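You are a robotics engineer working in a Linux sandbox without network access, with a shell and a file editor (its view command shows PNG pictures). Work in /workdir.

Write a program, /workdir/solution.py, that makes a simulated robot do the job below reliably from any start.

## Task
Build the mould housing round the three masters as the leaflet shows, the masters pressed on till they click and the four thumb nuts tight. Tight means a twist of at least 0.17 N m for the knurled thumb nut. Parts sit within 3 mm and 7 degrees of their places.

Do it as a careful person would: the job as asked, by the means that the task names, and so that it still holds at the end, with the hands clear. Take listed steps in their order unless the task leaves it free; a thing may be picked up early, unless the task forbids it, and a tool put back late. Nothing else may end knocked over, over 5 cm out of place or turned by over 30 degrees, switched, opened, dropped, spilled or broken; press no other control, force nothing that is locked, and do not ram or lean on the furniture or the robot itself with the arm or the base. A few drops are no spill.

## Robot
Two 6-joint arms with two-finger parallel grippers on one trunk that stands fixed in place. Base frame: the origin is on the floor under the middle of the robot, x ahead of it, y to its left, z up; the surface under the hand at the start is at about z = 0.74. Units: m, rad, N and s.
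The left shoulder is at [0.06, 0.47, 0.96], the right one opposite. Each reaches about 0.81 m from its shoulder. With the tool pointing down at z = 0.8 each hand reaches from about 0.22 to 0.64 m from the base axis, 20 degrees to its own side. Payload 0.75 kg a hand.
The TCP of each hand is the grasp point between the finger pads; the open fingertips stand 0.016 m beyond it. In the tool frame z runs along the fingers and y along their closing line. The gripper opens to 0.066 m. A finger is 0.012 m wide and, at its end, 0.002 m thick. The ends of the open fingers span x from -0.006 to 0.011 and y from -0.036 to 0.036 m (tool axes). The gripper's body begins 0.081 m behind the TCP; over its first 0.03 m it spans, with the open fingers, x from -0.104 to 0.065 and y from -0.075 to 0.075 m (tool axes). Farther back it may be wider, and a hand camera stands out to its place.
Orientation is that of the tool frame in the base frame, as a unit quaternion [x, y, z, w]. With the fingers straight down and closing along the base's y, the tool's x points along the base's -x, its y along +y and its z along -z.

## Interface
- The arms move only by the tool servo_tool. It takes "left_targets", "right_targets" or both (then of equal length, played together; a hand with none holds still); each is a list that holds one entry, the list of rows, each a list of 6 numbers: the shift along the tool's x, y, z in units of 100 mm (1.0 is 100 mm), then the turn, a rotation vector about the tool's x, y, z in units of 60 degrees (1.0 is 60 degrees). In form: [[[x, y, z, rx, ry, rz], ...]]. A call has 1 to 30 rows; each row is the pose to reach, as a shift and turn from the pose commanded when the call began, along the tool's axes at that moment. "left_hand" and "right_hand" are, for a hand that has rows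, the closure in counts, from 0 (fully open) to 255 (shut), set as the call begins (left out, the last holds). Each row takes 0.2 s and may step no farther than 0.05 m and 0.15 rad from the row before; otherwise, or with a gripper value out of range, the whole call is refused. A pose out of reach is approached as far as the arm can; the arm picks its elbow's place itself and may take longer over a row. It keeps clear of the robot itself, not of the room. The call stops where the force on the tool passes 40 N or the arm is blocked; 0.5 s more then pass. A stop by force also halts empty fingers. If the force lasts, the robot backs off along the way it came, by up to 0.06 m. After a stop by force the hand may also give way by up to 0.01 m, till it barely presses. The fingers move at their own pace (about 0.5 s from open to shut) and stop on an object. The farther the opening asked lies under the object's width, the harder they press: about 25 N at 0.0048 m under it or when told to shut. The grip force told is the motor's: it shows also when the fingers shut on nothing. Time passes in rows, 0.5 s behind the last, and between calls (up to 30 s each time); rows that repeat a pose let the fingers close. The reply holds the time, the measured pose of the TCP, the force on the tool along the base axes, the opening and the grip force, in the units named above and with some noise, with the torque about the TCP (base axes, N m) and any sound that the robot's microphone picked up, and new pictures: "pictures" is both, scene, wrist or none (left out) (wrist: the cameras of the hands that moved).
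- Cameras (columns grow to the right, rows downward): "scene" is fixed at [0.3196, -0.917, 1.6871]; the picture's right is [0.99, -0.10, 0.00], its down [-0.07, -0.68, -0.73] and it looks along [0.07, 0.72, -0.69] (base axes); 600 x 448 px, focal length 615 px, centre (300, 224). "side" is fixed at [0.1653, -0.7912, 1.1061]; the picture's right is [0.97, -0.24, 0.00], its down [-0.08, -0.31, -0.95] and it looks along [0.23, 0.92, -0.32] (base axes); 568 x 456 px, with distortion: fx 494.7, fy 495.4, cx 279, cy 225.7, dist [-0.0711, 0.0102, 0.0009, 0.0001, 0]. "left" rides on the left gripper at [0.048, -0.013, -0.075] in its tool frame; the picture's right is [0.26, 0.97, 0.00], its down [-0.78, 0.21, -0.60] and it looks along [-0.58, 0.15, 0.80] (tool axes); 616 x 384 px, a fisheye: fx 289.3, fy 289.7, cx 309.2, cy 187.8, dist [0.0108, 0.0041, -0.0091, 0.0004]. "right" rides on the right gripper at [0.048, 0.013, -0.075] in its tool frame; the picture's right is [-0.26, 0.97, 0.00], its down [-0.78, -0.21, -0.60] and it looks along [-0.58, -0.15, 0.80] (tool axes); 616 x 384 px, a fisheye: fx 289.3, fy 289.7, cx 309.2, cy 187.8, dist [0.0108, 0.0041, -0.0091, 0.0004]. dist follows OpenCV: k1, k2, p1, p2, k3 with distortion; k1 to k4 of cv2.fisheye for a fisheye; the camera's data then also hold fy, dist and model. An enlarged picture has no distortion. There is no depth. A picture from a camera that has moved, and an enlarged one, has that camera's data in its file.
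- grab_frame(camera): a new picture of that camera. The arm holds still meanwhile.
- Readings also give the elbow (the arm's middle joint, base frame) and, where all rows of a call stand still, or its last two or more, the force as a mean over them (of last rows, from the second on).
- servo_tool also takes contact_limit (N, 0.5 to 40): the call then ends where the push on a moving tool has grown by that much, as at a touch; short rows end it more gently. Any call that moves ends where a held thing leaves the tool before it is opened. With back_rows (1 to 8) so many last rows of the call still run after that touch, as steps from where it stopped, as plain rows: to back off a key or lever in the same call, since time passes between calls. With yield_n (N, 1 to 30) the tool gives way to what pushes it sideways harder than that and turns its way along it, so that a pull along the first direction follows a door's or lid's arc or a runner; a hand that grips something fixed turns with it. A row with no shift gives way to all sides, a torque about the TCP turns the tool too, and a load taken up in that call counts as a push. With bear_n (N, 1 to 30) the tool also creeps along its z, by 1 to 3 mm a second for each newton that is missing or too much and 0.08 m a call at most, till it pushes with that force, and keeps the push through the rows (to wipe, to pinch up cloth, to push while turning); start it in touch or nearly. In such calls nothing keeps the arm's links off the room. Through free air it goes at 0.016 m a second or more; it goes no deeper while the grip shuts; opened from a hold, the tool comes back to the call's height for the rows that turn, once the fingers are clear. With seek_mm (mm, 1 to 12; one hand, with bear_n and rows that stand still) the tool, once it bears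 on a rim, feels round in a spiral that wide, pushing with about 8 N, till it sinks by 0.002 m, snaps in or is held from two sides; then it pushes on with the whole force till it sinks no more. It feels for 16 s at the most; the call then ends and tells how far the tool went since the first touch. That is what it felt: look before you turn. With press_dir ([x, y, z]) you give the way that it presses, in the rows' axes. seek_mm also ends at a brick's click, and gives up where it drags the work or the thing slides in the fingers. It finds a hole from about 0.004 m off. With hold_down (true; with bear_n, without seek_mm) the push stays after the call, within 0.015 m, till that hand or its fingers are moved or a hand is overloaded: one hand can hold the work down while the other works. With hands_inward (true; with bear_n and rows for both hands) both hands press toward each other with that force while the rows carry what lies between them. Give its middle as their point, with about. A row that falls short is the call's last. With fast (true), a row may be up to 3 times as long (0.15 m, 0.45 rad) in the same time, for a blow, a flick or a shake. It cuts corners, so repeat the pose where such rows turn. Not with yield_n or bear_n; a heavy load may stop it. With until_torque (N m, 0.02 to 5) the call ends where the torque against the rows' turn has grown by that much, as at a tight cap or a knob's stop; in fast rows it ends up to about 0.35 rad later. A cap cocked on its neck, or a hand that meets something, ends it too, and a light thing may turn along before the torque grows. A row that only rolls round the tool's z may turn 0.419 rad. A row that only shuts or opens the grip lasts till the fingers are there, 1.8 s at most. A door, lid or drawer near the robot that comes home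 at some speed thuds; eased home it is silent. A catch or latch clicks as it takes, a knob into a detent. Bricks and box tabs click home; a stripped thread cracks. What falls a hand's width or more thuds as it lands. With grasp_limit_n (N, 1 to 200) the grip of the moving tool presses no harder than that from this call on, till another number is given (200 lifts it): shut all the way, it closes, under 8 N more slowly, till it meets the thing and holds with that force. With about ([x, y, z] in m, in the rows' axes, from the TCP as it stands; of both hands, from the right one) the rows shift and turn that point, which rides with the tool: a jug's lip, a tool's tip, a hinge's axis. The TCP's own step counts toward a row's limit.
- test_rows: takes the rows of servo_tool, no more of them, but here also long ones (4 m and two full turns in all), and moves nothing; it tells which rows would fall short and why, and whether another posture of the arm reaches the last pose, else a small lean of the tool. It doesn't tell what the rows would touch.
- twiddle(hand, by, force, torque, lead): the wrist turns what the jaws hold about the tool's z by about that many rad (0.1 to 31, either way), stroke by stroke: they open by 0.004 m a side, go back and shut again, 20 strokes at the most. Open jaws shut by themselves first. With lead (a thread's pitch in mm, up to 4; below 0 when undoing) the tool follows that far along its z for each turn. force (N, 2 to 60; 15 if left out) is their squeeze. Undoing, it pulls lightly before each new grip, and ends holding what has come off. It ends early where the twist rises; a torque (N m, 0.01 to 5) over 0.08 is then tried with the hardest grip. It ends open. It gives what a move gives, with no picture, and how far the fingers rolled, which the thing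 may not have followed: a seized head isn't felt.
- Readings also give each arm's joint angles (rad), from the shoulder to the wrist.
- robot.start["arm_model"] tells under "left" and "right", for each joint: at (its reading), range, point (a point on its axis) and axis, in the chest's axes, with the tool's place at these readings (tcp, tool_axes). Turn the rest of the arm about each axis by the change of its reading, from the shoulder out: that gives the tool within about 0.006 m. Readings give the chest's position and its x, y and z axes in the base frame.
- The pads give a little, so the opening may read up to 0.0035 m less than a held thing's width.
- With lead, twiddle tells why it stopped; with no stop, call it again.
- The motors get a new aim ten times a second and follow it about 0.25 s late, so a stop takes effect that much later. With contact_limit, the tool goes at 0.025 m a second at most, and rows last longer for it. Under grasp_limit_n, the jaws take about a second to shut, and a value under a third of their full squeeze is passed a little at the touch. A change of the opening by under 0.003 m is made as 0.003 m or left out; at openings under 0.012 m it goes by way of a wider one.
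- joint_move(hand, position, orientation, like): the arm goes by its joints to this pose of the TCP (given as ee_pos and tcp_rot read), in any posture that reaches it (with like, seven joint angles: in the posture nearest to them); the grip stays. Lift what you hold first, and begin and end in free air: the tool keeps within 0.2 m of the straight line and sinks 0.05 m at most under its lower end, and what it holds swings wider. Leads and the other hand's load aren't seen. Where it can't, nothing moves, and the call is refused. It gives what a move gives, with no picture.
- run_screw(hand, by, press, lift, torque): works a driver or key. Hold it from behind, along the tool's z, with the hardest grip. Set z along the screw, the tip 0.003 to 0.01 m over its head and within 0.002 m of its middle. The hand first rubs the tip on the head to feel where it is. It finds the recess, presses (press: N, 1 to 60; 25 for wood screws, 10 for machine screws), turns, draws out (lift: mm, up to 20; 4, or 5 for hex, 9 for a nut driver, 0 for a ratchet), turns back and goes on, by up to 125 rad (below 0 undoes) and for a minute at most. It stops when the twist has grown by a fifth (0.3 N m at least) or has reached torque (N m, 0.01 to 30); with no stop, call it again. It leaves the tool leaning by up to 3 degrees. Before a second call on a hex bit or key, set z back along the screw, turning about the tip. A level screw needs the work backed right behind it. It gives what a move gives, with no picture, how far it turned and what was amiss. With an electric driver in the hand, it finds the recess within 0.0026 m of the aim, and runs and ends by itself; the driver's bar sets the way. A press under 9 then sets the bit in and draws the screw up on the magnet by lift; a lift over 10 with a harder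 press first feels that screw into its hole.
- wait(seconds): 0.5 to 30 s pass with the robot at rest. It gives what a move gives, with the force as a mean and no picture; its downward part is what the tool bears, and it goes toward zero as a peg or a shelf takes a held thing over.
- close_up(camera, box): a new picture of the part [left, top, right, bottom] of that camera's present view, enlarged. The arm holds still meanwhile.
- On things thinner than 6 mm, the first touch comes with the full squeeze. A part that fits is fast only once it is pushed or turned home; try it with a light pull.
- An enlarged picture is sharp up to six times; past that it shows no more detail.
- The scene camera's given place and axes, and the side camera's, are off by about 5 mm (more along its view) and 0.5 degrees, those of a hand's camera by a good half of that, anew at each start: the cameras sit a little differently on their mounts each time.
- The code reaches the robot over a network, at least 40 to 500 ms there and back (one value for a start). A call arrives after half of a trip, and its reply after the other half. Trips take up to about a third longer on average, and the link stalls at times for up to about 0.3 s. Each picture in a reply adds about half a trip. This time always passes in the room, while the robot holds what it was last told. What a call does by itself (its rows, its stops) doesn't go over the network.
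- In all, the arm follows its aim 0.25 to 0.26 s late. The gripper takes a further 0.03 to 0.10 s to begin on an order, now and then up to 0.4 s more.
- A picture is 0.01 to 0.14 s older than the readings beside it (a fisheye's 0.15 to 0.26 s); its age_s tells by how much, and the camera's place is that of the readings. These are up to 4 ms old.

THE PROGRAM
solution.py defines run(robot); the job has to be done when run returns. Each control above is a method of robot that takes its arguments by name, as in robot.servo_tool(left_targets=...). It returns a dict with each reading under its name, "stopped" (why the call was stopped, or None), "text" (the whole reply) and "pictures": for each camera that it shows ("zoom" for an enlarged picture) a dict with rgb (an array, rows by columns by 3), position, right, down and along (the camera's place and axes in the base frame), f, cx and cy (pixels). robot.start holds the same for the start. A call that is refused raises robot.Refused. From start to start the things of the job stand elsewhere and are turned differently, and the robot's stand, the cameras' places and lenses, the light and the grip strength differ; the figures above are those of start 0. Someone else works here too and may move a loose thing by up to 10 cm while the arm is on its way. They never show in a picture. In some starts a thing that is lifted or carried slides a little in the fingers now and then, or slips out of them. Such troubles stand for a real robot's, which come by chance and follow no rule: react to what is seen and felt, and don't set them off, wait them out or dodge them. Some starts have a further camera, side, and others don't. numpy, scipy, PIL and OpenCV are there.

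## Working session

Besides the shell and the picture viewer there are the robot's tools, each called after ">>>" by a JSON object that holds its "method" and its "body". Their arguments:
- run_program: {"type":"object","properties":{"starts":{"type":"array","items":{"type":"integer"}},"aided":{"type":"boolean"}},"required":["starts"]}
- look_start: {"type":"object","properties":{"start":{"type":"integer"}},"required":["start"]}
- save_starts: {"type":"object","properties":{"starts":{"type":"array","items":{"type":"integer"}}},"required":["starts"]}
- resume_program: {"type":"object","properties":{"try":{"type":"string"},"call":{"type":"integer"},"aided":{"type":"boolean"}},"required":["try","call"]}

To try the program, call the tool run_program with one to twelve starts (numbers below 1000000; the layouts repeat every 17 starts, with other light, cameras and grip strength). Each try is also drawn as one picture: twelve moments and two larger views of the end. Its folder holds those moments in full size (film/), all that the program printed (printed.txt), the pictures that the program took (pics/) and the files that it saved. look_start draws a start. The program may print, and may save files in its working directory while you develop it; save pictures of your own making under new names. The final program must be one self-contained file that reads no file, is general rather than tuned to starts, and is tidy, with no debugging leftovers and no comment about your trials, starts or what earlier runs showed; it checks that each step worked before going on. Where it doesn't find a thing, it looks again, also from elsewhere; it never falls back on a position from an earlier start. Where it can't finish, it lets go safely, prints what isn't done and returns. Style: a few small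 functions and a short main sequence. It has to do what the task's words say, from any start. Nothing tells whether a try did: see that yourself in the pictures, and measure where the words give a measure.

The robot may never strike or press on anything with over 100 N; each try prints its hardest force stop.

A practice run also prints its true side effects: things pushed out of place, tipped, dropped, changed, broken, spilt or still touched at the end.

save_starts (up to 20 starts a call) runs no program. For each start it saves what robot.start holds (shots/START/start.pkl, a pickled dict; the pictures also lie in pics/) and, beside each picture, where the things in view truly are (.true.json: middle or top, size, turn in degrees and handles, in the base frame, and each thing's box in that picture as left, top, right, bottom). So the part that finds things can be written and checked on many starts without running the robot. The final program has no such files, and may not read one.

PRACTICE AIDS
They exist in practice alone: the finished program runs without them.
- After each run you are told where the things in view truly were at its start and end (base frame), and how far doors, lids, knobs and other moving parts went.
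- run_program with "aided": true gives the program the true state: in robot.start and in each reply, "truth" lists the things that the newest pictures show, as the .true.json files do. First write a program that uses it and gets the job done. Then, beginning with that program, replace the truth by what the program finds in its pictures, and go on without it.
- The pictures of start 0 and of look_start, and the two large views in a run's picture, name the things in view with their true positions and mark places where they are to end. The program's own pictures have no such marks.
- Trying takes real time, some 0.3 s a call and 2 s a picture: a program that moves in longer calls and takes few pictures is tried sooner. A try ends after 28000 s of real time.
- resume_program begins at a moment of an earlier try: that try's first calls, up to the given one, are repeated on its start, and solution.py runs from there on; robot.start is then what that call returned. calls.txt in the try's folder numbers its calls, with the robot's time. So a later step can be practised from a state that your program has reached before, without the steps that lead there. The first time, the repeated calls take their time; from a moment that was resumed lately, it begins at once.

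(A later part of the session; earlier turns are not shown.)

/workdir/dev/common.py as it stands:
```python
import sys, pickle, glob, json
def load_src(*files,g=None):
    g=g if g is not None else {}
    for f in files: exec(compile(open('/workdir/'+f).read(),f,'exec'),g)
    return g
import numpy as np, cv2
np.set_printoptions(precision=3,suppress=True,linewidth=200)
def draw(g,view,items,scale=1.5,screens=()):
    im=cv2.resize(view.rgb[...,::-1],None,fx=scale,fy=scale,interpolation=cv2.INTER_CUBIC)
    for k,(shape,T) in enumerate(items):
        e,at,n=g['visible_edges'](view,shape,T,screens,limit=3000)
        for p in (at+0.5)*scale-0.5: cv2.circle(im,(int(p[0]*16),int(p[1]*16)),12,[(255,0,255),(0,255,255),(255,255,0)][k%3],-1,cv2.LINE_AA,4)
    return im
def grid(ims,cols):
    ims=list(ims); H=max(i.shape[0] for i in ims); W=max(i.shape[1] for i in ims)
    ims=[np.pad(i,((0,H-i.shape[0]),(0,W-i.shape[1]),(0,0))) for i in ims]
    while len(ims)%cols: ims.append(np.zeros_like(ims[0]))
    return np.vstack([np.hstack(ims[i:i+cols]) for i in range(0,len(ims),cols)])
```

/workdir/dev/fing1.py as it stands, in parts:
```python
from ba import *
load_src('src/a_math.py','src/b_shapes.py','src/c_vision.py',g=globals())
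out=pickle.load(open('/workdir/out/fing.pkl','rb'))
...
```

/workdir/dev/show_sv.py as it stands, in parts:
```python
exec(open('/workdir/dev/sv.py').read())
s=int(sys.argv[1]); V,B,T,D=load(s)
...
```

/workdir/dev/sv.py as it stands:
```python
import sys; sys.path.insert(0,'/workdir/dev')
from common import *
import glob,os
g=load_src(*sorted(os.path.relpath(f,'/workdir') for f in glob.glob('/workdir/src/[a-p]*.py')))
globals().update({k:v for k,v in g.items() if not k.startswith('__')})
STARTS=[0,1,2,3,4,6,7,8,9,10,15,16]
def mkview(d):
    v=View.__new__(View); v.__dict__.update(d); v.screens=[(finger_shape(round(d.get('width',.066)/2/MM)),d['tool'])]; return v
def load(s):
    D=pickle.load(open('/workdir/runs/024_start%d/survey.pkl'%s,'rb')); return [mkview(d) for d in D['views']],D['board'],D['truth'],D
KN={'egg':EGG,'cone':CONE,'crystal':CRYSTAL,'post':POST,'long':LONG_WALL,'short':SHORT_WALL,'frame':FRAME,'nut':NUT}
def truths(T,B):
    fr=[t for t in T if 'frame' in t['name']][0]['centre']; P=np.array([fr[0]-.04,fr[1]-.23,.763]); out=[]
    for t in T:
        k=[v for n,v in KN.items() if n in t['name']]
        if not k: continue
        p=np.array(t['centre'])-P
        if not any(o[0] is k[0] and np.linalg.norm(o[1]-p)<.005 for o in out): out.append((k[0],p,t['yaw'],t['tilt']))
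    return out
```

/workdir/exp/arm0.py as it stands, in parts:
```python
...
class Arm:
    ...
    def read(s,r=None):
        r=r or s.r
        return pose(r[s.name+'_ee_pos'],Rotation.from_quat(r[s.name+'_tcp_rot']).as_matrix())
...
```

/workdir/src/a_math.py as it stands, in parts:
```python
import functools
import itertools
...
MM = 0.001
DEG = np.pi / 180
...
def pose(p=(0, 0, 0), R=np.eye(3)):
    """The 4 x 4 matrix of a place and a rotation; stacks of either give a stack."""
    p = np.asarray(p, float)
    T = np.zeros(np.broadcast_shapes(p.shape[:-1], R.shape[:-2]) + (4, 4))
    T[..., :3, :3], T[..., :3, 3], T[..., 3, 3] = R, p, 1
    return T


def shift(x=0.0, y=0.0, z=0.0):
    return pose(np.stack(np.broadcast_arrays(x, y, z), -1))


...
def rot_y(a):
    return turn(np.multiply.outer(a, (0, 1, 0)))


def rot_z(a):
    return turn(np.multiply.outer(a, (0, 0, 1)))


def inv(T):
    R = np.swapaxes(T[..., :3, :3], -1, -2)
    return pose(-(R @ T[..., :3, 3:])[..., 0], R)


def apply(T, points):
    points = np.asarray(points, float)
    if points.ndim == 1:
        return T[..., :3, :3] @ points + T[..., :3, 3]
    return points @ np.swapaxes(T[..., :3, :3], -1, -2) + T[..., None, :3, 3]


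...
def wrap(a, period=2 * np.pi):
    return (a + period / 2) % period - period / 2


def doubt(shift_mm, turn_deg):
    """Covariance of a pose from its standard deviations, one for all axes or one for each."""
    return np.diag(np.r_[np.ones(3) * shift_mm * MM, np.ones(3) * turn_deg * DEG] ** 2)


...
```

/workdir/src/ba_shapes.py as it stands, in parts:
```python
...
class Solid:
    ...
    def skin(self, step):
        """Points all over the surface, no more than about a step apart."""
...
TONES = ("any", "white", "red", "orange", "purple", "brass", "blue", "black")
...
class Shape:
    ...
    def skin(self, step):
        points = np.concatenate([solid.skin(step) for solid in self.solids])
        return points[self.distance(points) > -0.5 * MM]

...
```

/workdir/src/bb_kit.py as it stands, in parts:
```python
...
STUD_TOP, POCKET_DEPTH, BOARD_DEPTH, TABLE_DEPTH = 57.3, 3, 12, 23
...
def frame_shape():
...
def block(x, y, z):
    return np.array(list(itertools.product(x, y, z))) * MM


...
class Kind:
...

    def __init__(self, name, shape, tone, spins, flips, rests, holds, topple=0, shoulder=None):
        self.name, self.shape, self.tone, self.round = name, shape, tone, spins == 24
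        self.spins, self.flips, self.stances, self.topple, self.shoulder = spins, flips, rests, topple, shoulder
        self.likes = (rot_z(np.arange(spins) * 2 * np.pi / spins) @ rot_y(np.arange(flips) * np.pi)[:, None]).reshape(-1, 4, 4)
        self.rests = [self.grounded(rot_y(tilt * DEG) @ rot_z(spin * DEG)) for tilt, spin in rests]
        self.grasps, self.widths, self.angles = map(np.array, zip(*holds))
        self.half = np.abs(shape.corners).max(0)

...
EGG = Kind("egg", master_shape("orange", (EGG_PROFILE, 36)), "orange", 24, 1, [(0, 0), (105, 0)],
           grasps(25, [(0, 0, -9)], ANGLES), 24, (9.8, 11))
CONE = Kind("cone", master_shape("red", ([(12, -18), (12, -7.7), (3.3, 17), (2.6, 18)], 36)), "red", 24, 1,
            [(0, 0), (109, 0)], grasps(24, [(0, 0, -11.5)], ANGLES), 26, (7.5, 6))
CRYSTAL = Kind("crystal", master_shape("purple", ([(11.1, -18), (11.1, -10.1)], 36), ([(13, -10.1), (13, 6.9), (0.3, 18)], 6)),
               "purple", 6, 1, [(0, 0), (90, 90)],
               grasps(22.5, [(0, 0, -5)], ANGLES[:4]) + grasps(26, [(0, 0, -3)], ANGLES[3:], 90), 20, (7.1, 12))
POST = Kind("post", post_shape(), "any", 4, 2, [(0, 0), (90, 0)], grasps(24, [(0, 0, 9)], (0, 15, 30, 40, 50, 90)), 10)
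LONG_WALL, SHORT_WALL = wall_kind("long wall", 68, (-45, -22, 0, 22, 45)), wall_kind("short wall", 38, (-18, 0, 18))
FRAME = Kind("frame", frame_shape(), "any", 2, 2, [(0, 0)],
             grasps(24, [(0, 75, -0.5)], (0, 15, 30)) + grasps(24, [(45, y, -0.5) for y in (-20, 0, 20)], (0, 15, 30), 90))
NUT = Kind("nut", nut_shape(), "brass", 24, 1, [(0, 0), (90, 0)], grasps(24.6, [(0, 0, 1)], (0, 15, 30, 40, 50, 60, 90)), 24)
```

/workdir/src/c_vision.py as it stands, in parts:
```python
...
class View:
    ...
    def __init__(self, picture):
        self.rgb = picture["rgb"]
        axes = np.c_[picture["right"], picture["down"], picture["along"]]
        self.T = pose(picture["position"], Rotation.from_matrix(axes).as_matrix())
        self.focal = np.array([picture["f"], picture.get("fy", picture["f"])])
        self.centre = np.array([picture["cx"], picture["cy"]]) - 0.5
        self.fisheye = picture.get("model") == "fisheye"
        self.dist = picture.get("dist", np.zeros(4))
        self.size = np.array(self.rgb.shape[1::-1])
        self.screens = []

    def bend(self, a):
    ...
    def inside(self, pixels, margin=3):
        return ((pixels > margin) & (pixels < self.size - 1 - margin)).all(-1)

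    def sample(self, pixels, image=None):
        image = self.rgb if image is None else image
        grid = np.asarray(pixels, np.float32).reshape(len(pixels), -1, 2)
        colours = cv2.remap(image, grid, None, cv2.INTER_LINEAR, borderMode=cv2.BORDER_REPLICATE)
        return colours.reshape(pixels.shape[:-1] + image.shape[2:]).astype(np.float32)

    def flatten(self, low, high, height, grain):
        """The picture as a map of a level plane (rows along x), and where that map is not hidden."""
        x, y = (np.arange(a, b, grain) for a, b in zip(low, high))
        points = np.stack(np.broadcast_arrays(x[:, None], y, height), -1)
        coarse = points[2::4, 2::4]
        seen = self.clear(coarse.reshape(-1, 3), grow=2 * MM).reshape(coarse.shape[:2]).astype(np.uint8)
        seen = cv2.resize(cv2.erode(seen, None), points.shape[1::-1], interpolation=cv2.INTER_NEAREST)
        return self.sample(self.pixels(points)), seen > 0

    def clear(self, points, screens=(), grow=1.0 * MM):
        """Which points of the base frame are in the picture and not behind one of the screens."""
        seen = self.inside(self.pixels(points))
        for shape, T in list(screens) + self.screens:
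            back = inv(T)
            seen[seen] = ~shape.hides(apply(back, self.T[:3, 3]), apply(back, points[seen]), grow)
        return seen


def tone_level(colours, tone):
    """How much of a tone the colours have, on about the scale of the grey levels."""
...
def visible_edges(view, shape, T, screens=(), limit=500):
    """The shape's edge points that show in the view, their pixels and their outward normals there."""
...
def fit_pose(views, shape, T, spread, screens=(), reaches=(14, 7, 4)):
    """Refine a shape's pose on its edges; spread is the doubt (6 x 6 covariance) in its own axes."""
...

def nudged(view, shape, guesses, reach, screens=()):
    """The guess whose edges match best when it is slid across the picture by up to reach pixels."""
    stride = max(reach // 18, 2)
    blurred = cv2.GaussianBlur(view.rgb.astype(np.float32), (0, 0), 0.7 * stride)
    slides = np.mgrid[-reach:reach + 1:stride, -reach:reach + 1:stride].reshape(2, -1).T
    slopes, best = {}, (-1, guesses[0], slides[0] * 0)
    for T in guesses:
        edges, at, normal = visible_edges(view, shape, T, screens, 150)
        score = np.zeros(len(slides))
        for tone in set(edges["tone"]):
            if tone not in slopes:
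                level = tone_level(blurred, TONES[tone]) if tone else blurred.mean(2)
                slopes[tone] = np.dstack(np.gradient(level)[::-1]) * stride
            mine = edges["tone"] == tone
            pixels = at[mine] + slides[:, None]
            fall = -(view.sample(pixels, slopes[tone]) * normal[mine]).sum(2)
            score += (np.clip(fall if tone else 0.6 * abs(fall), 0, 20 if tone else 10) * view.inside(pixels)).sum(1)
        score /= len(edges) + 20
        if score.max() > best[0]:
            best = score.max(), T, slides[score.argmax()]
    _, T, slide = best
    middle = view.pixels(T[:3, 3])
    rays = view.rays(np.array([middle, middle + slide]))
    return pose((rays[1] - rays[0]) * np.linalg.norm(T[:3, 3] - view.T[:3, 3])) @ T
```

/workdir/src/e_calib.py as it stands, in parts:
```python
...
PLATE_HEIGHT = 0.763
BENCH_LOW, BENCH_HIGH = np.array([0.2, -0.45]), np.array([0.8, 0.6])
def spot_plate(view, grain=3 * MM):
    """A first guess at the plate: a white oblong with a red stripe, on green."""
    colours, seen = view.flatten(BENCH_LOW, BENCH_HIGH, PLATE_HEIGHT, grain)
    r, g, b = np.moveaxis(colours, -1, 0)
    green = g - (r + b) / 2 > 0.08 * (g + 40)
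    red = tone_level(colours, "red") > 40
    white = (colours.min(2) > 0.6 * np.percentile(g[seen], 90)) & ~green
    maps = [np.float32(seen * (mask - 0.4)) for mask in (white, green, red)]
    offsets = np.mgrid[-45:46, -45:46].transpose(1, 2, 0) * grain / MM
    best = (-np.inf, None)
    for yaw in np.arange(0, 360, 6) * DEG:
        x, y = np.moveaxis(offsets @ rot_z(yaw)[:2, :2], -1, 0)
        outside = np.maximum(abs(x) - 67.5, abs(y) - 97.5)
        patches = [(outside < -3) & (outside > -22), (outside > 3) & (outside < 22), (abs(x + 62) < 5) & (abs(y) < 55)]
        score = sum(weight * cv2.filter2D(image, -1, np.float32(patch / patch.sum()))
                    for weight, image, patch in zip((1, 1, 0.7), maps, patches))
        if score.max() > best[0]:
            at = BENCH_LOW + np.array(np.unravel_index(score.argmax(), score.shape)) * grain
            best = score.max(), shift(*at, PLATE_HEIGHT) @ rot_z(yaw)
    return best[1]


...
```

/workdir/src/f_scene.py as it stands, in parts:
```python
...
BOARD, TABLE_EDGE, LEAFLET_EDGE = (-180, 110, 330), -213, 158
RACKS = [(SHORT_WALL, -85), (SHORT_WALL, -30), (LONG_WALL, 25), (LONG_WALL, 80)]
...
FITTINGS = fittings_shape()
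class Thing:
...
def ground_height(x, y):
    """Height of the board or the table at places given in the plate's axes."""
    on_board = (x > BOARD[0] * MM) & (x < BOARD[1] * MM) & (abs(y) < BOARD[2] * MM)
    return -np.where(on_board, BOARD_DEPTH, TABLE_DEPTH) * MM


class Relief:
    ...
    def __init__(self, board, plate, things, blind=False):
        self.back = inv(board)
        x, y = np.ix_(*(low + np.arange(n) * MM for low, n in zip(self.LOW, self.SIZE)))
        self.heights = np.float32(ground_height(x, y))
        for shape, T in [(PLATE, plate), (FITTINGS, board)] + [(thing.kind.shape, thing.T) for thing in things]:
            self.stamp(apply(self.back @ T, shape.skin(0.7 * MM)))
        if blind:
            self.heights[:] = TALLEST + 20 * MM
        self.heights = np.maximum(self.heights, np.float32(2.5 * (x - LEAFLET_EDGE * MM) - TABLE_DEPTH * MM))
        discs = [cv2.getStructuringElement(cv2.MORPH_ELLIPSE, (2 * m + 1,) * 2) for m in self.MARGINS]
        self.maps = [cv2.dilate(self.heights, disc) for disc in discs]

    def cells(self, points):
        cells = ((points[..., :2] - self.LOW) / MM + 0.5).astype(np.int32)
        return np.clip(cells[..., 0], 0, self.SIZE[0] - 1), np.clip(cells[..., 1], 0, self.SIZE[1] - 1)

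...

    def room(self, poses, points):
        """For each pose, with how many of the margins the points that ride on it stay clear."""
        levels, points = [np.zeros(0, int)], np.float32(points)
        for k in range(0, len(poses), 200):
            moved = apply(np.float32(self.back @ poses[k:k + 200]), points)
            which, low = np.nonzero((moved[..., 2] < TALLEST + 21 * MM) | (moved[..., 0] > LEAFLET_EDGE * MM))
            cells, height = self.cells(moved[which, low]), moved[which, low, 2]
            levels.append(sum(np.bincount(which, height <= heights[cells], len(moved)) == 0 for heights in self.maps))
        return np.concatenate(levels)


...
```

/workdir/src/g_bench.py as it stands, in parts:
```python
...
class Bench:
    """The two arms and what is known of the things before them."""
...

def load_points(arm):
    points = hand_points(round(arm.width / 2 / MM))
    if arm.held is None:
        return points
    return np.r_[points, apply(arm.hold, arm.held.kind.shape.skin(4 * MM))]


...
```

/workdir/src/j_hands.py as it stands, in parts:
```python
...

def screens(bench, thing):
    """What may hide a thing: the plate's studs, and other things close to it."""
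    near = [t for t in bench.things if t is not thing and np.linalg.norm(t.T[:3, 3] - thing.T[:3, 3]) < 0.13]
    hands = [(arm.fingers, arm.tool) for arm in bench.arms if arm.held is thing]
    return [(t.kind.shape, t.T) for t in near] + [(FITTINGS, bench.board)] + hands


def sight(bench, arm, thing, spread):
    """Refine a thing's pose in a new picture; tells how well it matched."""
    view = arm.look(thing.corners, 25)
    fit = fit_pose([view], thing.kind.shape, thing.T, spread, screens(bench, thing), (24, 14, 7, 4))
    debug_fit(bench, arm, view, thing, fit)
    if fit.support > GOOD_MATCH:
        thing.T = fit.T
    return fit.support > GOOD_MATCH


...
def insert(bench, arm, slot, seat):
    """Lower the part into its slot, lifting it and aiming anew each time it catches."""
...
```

View /workdir/out/t.jpg

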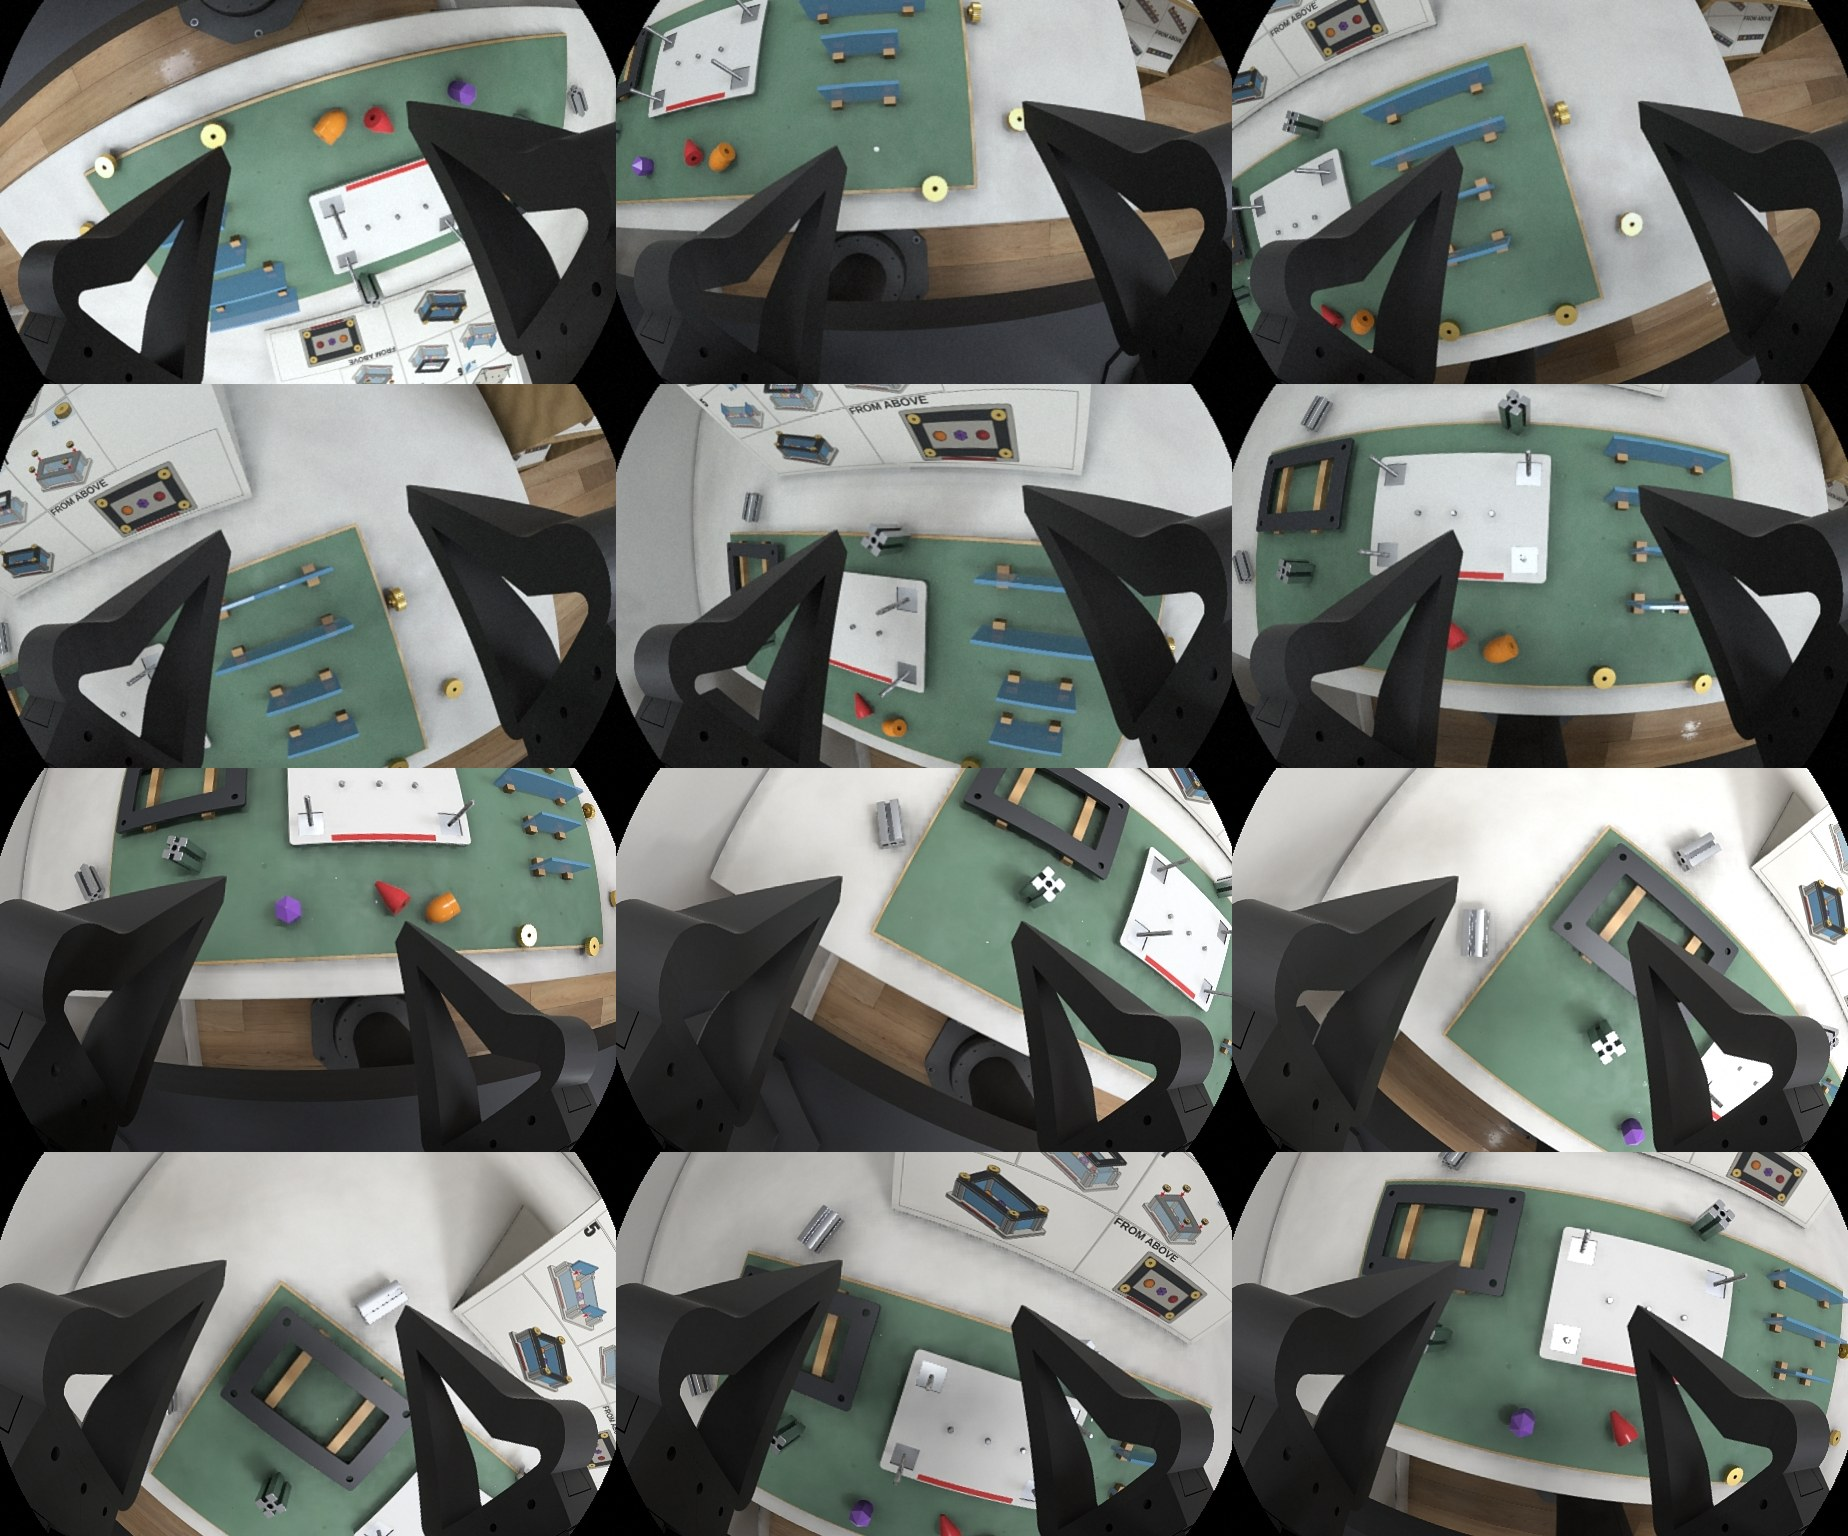

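```bash
cd /workdir && python3 - <<'E'
import sys; sys.path.insert(0,'dev'); from ed import *
f='src/c_vision.py'
cut(f,'    def flatten(self','    def clear(self','''    def flatten(self, grid):
        """The pixels of a grid of points, and where the grid is not hidden."""
        coarse = grid[2::4, 2::4]
        seen = self.clear(coarse.reshape(-1, 3), grow=2 * MM).reshape(coarse.shape[:2]).astype(np.uint8)
        return self.pixels(grid), cv2.resize(cv2.erode(seen, None), grid.shape[1::-1], interpolation=cv2.INTER_NEAREST) > 0

    def slope(self, tone, blur):
        """The gradient of a tone's level, or of the brightness."""
        if (tone, blur) not in self.slopes:
            blurred = cv2.GaussianBlur(self.rgb.astype(np.float32), (0, 0), 0.7 * blur)
            level = tone_level(blurred, TONES[tone]) if tone else blurred.mean(2)
            self.slopes[tone, blur] = np.dstack(np.gradient(level)[::-1]) * blur
        return self.slopes[tone, blur]

''')
sub(f,"        self.screens = []\n","        self.screens, self.slopes = [], {}\n")
cut(f,'def nudged(',None,'''def slid(views, shape, T, slides, blur, screens=()):
    """How well a shape's edges match after the best of some shifts, and its pose then."""
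    score, count = np.zeros(len(slides)), 20
    for view in views:
        edges, at, normal = visible_edges(view, shape, T, screens, 150)
        offsets = view.pixels(T[:3, 3] + slides) - view.pixels(T[:3, 3])
        count += len(edges)
        for tone in set(edges["tone"]):
            mine = edges["tone"] == tone
            pixels = at[mine] + offsets[:, None]
            fall = -(view.sample(pixels, view.slope(tone, blur)) * normal[mine]).sum(2)
            score += (np.clip(fall if tone else 0.6 * abs(fall), 0, 20 if tone else 10) * view.inside(pixels)).sum(1)
    return score.max() / count, pose(slides[score.argmax()]) @ T


def nudged(view, shape, guesses, reach):
    """The guess whose edges match best when it is slid across the picture by up to reach pixels."""
    stride, middle = max(reach // 18, 2), guesses[0][:3, 3]
    rays = view.rays(view.pixels(middle) + np.mgrid[-reach:reach + 1:stride, -reach:reach + 1:stride].reshape(2, -1).T)
    slides = view.T[:3, 3] + rays * np.linalg.norm(middle - view.T[:3, 3]) - middle
    return best_of(slid([view], shape, T, slides, stride) for T in guesses)[1]
''')
sub('src/a_math.py','def doubt(','''def best_of(options):
    """The option whose first entry is the greatest."""
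    return max(options, key=lambda option: option[0])


def doubt(''')
sub('src/e_calib.py','''    colours, seen = view.flatten(BENCH_LOW, BENCH_HIGH, PLATE_HEIGHT, grain)
''','''    x, y = np.ix_(*(np.arange(low, high, grain) for low, high in zip(BENCH_LOW, BENCH_HIGH)))
    pixels, seen = view.flatten(np.stack(np.broadcast_arrays(x, y, PLATE_HEIGHT), -1))
    colours = view.sample(pixels)
''')
sub('dev/sv.py',"v.__dict__.update(d);","v.__dict__.update(d); v.slopes={};")
open('src/i_find.py','w').write('''

# ---------------------------------------------------------------- finding the parts

HUES = {"orange": (27, 11, 0.55), "red": (-2, 15, 0.45), "purple": (271, 25, 0.3), "blue": (205, 20, 0.2), "brass": (52, 16, 0.1)}
GRAIN = 2 * MM


def likeness(view):
    """For each tone, which pixels look like a part of it; grey parts are what differs from the ground round them."""
    rgb = cv2.GaussianBlur(view.rgb.astype(np.float32), (0, 0), 0.7) + 1
    bright = rgb.min(2) > 0.8 * rgb.max(2)
    bright &= rgb[..., 1] > 0.7 * np.percentile(rgb[..., 1], 98)
    cast = np.median(rgb[bright], 0) if bright.sum() > 500 else np.ones(3, np.float32)
    hue, saturation, _ = cv2.split(cv2.cvtColor(rgb * (cast.mean() / cast), cv2.COLOR_RGB2HSV))
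    images = {tone: (abs(wrap(hue - middle, 360)) < width) & (saturation > least) for tone, (middle, width, least) in HUES.items()}
    ground = cv2.medianBlur(view.rgb, 51) + np.float32(1)
    odd = np.clip(np.linalg.norm(np.log(rgb / ground), axis=2) / 0.3, 0, 1)
    images["any"] = odd * (saturation < 0.3) * ~images["brass"]
    return {tone: np.float32(image) for tone, image in images.items()}


class Survey:
    """Wide pictures laid over the ground, in which to look for loose parts."""

    def __init__(self, bench, views):
        self.bench, self.views = bench, views
        x, y = np.ix_(np.arange(TABLE_EDGE * MM, 0.19, GRAIN), np.arange(-0.48, 0.48, GRAIN))
        self.grid = apply(bench.board, np.stack(np.broadcast_arrays(x, y, ground_height(x, y) + 12 * MM), -1))
        self.maps, count = collections.defaultdict(int), 0.5
        for view in views:
            pixels, seen = view.flatten(self.grid)
            weight = seen * (0.3 / np.linalg.norm(self.grid - view.T[:3, 3], axis=2)) ** 4
            count += weight
            for tone, image in likeness(view).items():
                self.maps[tone] += weight * view.sample(pixels, image)
        self.maps = {tone: total / count for tone, total in self.maps.items()}
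''')
sub('src/a_math.py','import functools','import collections\nimport functools')
E
cat > dev/t_maps.py <<'E'
exec(open('/workdir/dev/sv.py').read())
import time,types
ims=[]
for s in map(int,sys.argv[1:]):
    V,B,T,D=load(s); t0=time.time(); S=Survey(types.SimpleNamespace(board=B),V); print(time.time()-t0)
    m=S.maps
    col=m['orange'][...,None]*[0,140,255]+m['red'][...,None]*[0,0,255]+m['purple'][...,None]*[255,0,200]+m['blue'][...,None]*[255,100,0]+m['brass'][...,None]*[0,255,255]
    ims+= [np.uint8(np.clip(col,0,255))[::-1,::-1],np.uint8(m['any'][...,None]*[255,255,255])[::-1,::-1]]
cv2.imwrite('out/t.png',grid(ims,4))
E
python3 dev/t_maps.py 0 1 2 3 4 6 7 8 9 10 15 16
```

```text
0.7433557510375977
0.7461795806884766
0.7630224227905273
0.7429056167602539
0.7722136974334717
0.752450704574585
0.7501182556152344
0.7582972049713135
0.7727296352386475
0.7581300735473633
0.772637128829956
0.7941761016845703
```

View /workdir/out/t.png

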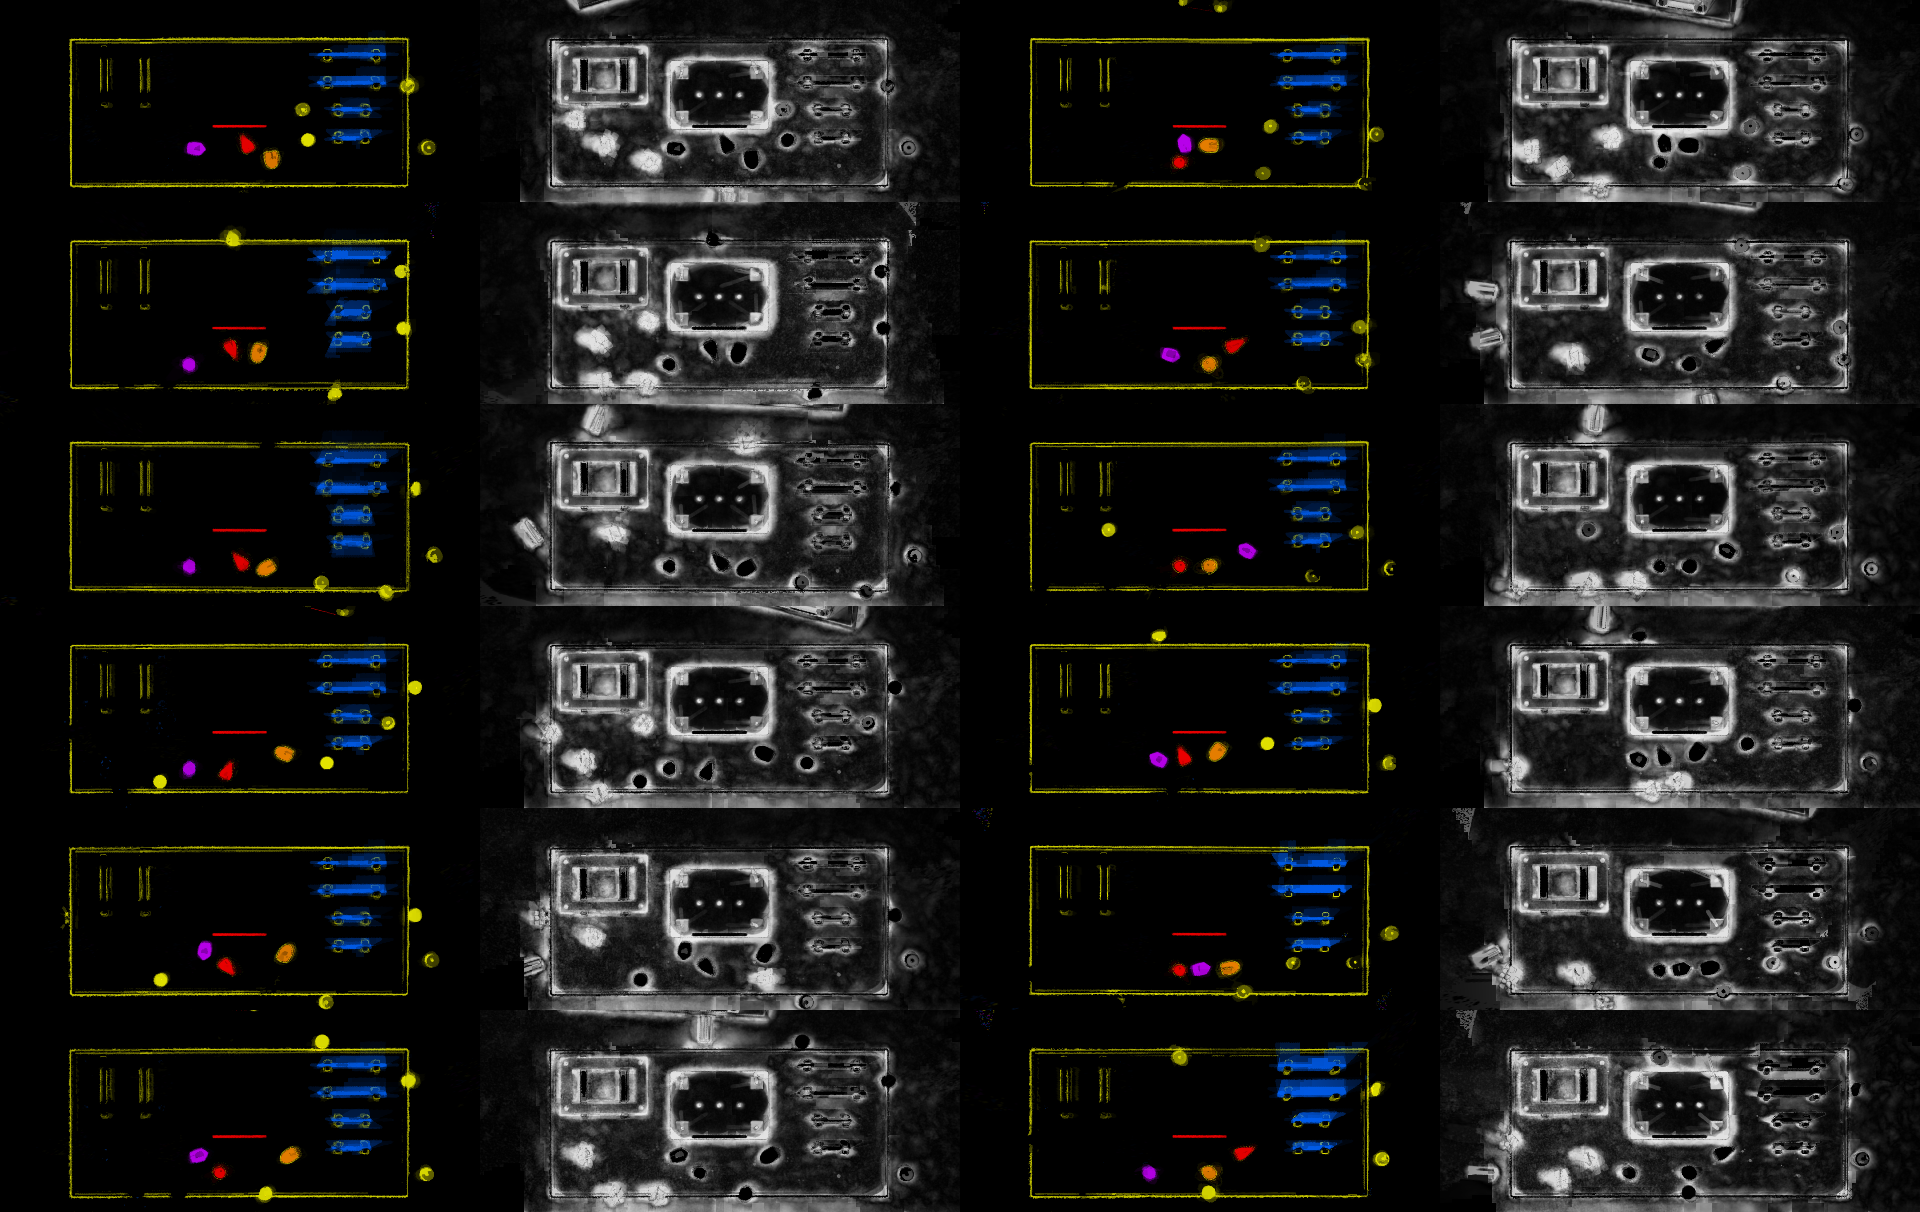

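```bash
cd /workdir && python3 - <<'E'
import sys; sys.path.insert(0,'dev'); from ed import *
f='src/i_find.py'
sub(f,'hue, saturation, _ =','hue, saturation, value =')
sub(f,'''    return {tone: np.float32(image)''','''    images["black"] = (saturation < 0.25) & (value < 0.45 * cast.mean())
    return {tone: np.float32(image)''')
sub(f,"else np.ones(3, np.float32)","else np.full(3, 200, np.float32)")
s=open(f).read()
s+='''
    def places(self, kind, count):
        """The places that look most like a kind of part, leaving out those of known things."""
        image = self.maps[kind.tone] + 0.25 * self.maps["any"] * (kind is NUT)
        for axis in (1, 0):
            image = image - np.median(image, axis, keepdims=True)
        relief = self.bench.relief()
        taken = relief.maps[2][relief.cells(apply(relief.back, self.grid))] > -BOARD_DEPTH * MM + 2 * MM
        size = kind.half[:2].max() / GRAIN
        image = cv2.GaussianBlur(np.float32(image * ~(taken & (kind is POST))), (0, 0), 0.5 * size)
        for _ in range(count):
            place = self.grid[np.unravel_index(image.argmax(), image.shape)]
            image[np.linalg.norm(self.grid - place, axis=2) < max(1.3 * size * GRAIN, 22 * MM)] = -1
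            if all(np.hypot(*(place - thing.T[:3, 3])[:2]) > 18 * MM or thing.kind is FRAME for thing in self.bench.things):
                yield place

    def best_views(self, point, count=4):
        """The nearest views in which the fingers leave a point free."""
        points = point + block((-12, 12), (-12, 12), (0,))
        merit = [view.clear(points).mean() ** 2 / np.linalg.norm(point - view.T[:3, 3]) for view in self.views]
        return [self.views[k] for k in np.argsort(merit)[::-1][:count] if merit[k] > 0]

    def fit(self, kind, T):
        views = self.best_views(T[:3, 3])
        return fit_pose(views, kind.shape, T, doubt(3, (8, 8, 0.01 if kind.round else 8)), screens(self.bench, T), (7, 4, 3))

    def examine(self, kind, place):
        """Try a kind of part in every way that it can lie at a place, and give the best fit."""
        views, relief, covers = self.best_views(place), self.bench.relief(), screens(self.bench, pose(place))
        step = max(2, kind.half.max() / (20 * MM))
        slides = np.mgrid[-7:8, -7:8, 0:1].reshape(3, -1).T * step * MM
        tries = [slid(views, kind.shape, relief.dropped(kind.shape, pose(place) @ T), slides, 2, covers) for T in kind.lies]
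        tries = [relief.dropped(kind.shape, T) for _, T in sorted(tries, key=lambda option: -option[0])[:4]]
        tries = [slid(views, kind.shape, T, slides / 2, 1, covers)[1] for T in tries]
        return max((self.fit(kind, T) for T in tries), key=lambda fit: fit.support)
'''
open(f,'w').write(s)
f='src/j_hands.py'
cut(f,'def screens(bench','def sight(','')
sub(f,'screens(bench, thing), (24','screens(bench, thing.T, thing), (24')
f='src/g_bench.py'
sub(f,'def load_points(arm):','''def screens(bench, T, thing=None):
    """What may hide a thing at a pose: the racks, other things close to it, and the fingers that hold it."""
    near = [t for t in bench.things if t is not thing and np.linalg.norm(t.T[:3, 3] - T[:3, 3]) < 0.13]
    hands = [(arm.fingers, arm.tool) for arm in bench.arms if thing and arm.held is thing]
    return [(t.kind.shape, t.T) for t in near] + [(FITTINGS, bench.board)] + hands


def load_points(arm):''')
f='src/f_scene.py'
sub(f,'    def room(self','''    def dropped(self, shape, T):
        """A pose moved up or down till the shape lies on what is under it."""
        points = apply(self.back @ T, shape.skin(3 * MM))
        return shift(z=np.sort(self.ground[self.cells(points)] - points[:, 2])[-4]) @ T

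    def room(self''')
sub(f,'''        if blind:
            self.heights[:]''','''        self.ground = self.heights.copy()
        if blind:
            self.heights[:]''')
f='src/bb_kit.py'
sub(f,'rests, holds, topple=0, shoulder=None):','rests, holds, topple=0, shoulder=None, leans=()):')
sub(f,'''        self.half = np.abs''','''        self.lies = [rot_z(yaw * DEG) @ rot_y(tilt * DEG) @ rot_z(spin * DEG) for tilt, spin in rests + [(lean, 0) for lean in leans]
                     for yaw in range(0, 360 // (flips if tilt % 180 else spins), 15)]
        self.half = np.abs''')
sub(f,'(0, 15, 30, 40, 50, 60, 90)), 24)','(0, 15, 30, 40, 50, 60, 90)), 24, leans=(28, 55, 180))')
sub(f,'frame_shape(), "any"','frame_shape(), "black"')
E
cat > dev/t_find.py <<'E'
exec(open('/workdir/dev/sv.py').read())
import time,types,functools
def bench_for(B):
    b=Bench.__new__(Bench); b.board=b.plate=B; b.things=[]; b.arms=[]; b.blind=False; return b
for s in map(int,sys.argv[1:]):
    V,B,T,D=load(s); t0=time.time(); b=bench_for(B); S=Survey(b,V); TR=truths(T,B); print('== start',s)
    def show(kind,f):
        p=(inv(B)@f.T); tilt=np.degrees(np.arccos(np.clip(p[2,2],-1,1)))
        c=min([t for t in TR if t[0] is kind],key=lambda t:np.linalg.norm(t[1]-p[:3,3])); d=(p[:3,3]-c[1])*1000
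        ok=np.linalg.norm(d)<8
        if not ok or np.linalg.norm(d)>3 or abs(min(tilt,180-tilt if kind.flips==2 else 999)-c[3])>8 or f.support<.6: print('  %-10s sup %.2f n %d %s at %s tilt %.0f'%(kind.name,f.support,f.count,'ok ' if ok else 'FALSE',np.round(p[:3,3]*1000),tilt),('err %s true tilt %d'%(d.round(1),c[3])) if ok else '')
        return ok
    for kind,T0 in [(FRAME,shift(.04,.23,.003))]+[(k,shift(x*MM,-.225,.01)@rot_z(0)) for k,x in RACKS]:
        f=S.fit(kind,B@T0); show(kind,f); b.things.append(Thing(kind,f.T))
    for kind,n in ((EGG,1),(CONE,1),(CRYSTAL,1),(NUT,4),(POST,4)):
        got=0
        for k,p in enumerate(S.places(kind,n+6)):
            f=S.examine(kind,p)
            if show(kind,f): b.things.append(Thing(kind,f.T)); got+=1
            if got==n and (n==1 or k>n): break
        if got<n: print('  MISSING',kind.name,n-got)
    print('  time %.1f'%(time.time()-t0))
E
python3 dev/t_find.py 0 4 9
```

```text
== start 0
  frame      sup 0.53 n 1452 ok  at [ 39. 230.   3.] tilt 0 err [-0.7  0.1 -0.4] true tilt 0
  short wall sup 0.58 n 819 ok  at [ -85. -225.   12.] tilt 0 err [ 0.2 -0.3  1.6] true tilt 0
  crystal    sup 0.51 n 758 ok  at [-107.   85.   -0.] tilt 89 err [-0.5  0.1  0.6] true tilt 90
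  nut        sup 0.26 n 277 FALSE at [ 19. 192.   4.] tilt 72 
  nut        sup 0.24 n 349 FALSE at [ -36. -119.   10.] tilt 53 
  post       sup 0.56 n 1504 ok  at [-134.  132.   12.] tilt 1 err [-0.5 -0.6 -0.1] true tilt 0
  post       sup 0.22 n 1120 FALSE at [-124.  133.   63.] tilt 2 
  post       sup 0.23 n 1368 FALSE at [-206.   -1.  -11.] tilt 88 
  post       sup 0.21 n 1028 FALSE at [-133.  132.   58.] tilt 2 
  post       sup 0.50 n 1299 ok  at [-214.  -12.  -11.] tilt 87 err [0.3 1.  0.2] true tilt 90
  time 14.3
== start 4
  frame      sup 0.55 n 1503 ok  at [ 40. 230.   3.] tilt 0 err [ 0.5 -0.3 -0.3] true tilt 0
  short wall sup 0.53 n 726 ok  at [ -87. -227.   10.] tilt 0 err [-2.2 -2.2 -0.4] true tilt 0
  short wall sup 0.47 n 853 ok  at [ -31. -227.    8.] tilt 0 err [-1.1 -2.2 -1.6] true tilt 0
  long wall  sup 0.47 n 1061 ok  at [  24. -223.   10.] tilt 1 err [-0.6  2.2  0.5] true tilt 0
  long wall  sup 0.54 n 1197 ok  at [  78. -225.   15.] tilt 1 err [-1.7  0.1  5.1] true tilt 0
  egg        sup 0.58 n 422 ok  at [-140.  -52.    1.] tilt 101 err [-0.7  0.4  1.8] true tilt 105
  cone       sup 0.55 n 463 ok  at [-123.    1.   -2.] tilt 110 err [-0.6 -0.5  1.7] true tilt 108
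  crystal    sup 0.50 n 796 ok  at [-135.  100.    6.] tilt 1 err [ 0.1 -0.1 -0.2] true tilt 0
  nut        sup 0.47 n 386 ok  at [  20. -355.  -10.] tilt 88 err [-2.6 -3.6  0.7] true tilt 90
  nut        sup 0.49 n 342 ok  at [-185. -294.   -5.] tilt 3 err [-1.6 -0.2  1.4] true tilt 0
  nut        sup 0.53 n 229 ok  at [-113. -392.  -16.] tilt 4 err [-1.3 -1.   0.8] true tilt 0
  nut        sup 0.55 n 309 ok  at [-168. -166.   -5.] tilt 5 err [-0.5 -0.7  1.2] true tilt 0
  nut        sup 0.24 n 410 FALSE at [ 16. 192.   9.] tilt 90 
  nut        sup 0.25 n 341 FALSE at [ 18. 270.  13.] tilt 85 
  post       sup 0.59 n 1296 ok  at [159. 243. -12.] tilt 90 err [ 1.1  0.1 -1.3] true tilt 90
  post       sup 0.60 n 1453 ok  at [109. -57.   8.] tilt 1 err [-1.1  0.4 -3.9] true tilt 0
  post       sup 0.23 n 1152 FALSE at [-184. -309.   11.] tilt 95 
  time 11.2
== start 9
  frame      sup 0.45 n 1485 ok  at [ 38. 230.   3.] tilt 0 err [-2.   0.3  0. ] true tilt 0
  short wall sup 0.57 n 826 ok  at [ -86. -224.   11.] tilt 1 err [-0.7  0.6  0.9] true tilt 0
  long wall  sup 0.58 n 1332 ok  at [  25. -225.   10.] tilt 0 err [-0.4 -0.4 -0. ] true tilt 0
  crystal    sup 0.45 n 779 ok  at [-98.  70.  -1.] tilt 88 err [-1.2  0.4 -0.1] true tilt 90
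  nut        sup 0.59 n 342 ok  at [-155.  159.   -5.] tilt 7 err [-1.6  1.6  0.5] true tilt 0
  nut        sup 0.52 n 357 ok  at [-200. -174.  -16.] tilt 10 err [-1.7  0.3  1.1] true tilt 0
  nut        sup 0.59 n 357 ok  at [-114. -385.  -17.] tilt 3 err [-0.5 -0.2 -0.2] true tilt 0
  nut        sup 0.22 n 452 FALSE at [ -5. 343. -14.] tilt 84 
  nut        sup 0.22 n 392 FALSE at [-159.  152.    8.] tilt 90 
  post       sup 0.54 n 1130 ok  at [-149.  -93.   13.] tilt 1 err [-0.5 -0.6  0.8] true tilt 0
  post       sup 0.46 n 1362 ok  at [-64. 251.  11.] tilt 2 err [-0.6  0.7 -1. ] true tilt 0
  post       sup 0.28 n 1127 FALSE at [-151.  -81.   47.] tilt 84 
  post       sup 0.15 n 1219 FALSE at [ 29. 199.  20.] tilt 5 
  post       sup 0.54 n 1245 ok  at [-29. 356.  -0.] tilt 2 err [-1.2 -0.5 -1.2] true tilt 0
  post       sup 0.26 n 983 FALSE at [-119.  362.  -15.] tilt 79 
  post       sup 0.19 n 1007 FALSE at [-167. -102.   48.] tilt 93 
  post       sup 0.24 n 763 FALSE at [-116.  373.   -5.] tilt 5 
  MISSING post 1
  time 12.5
```

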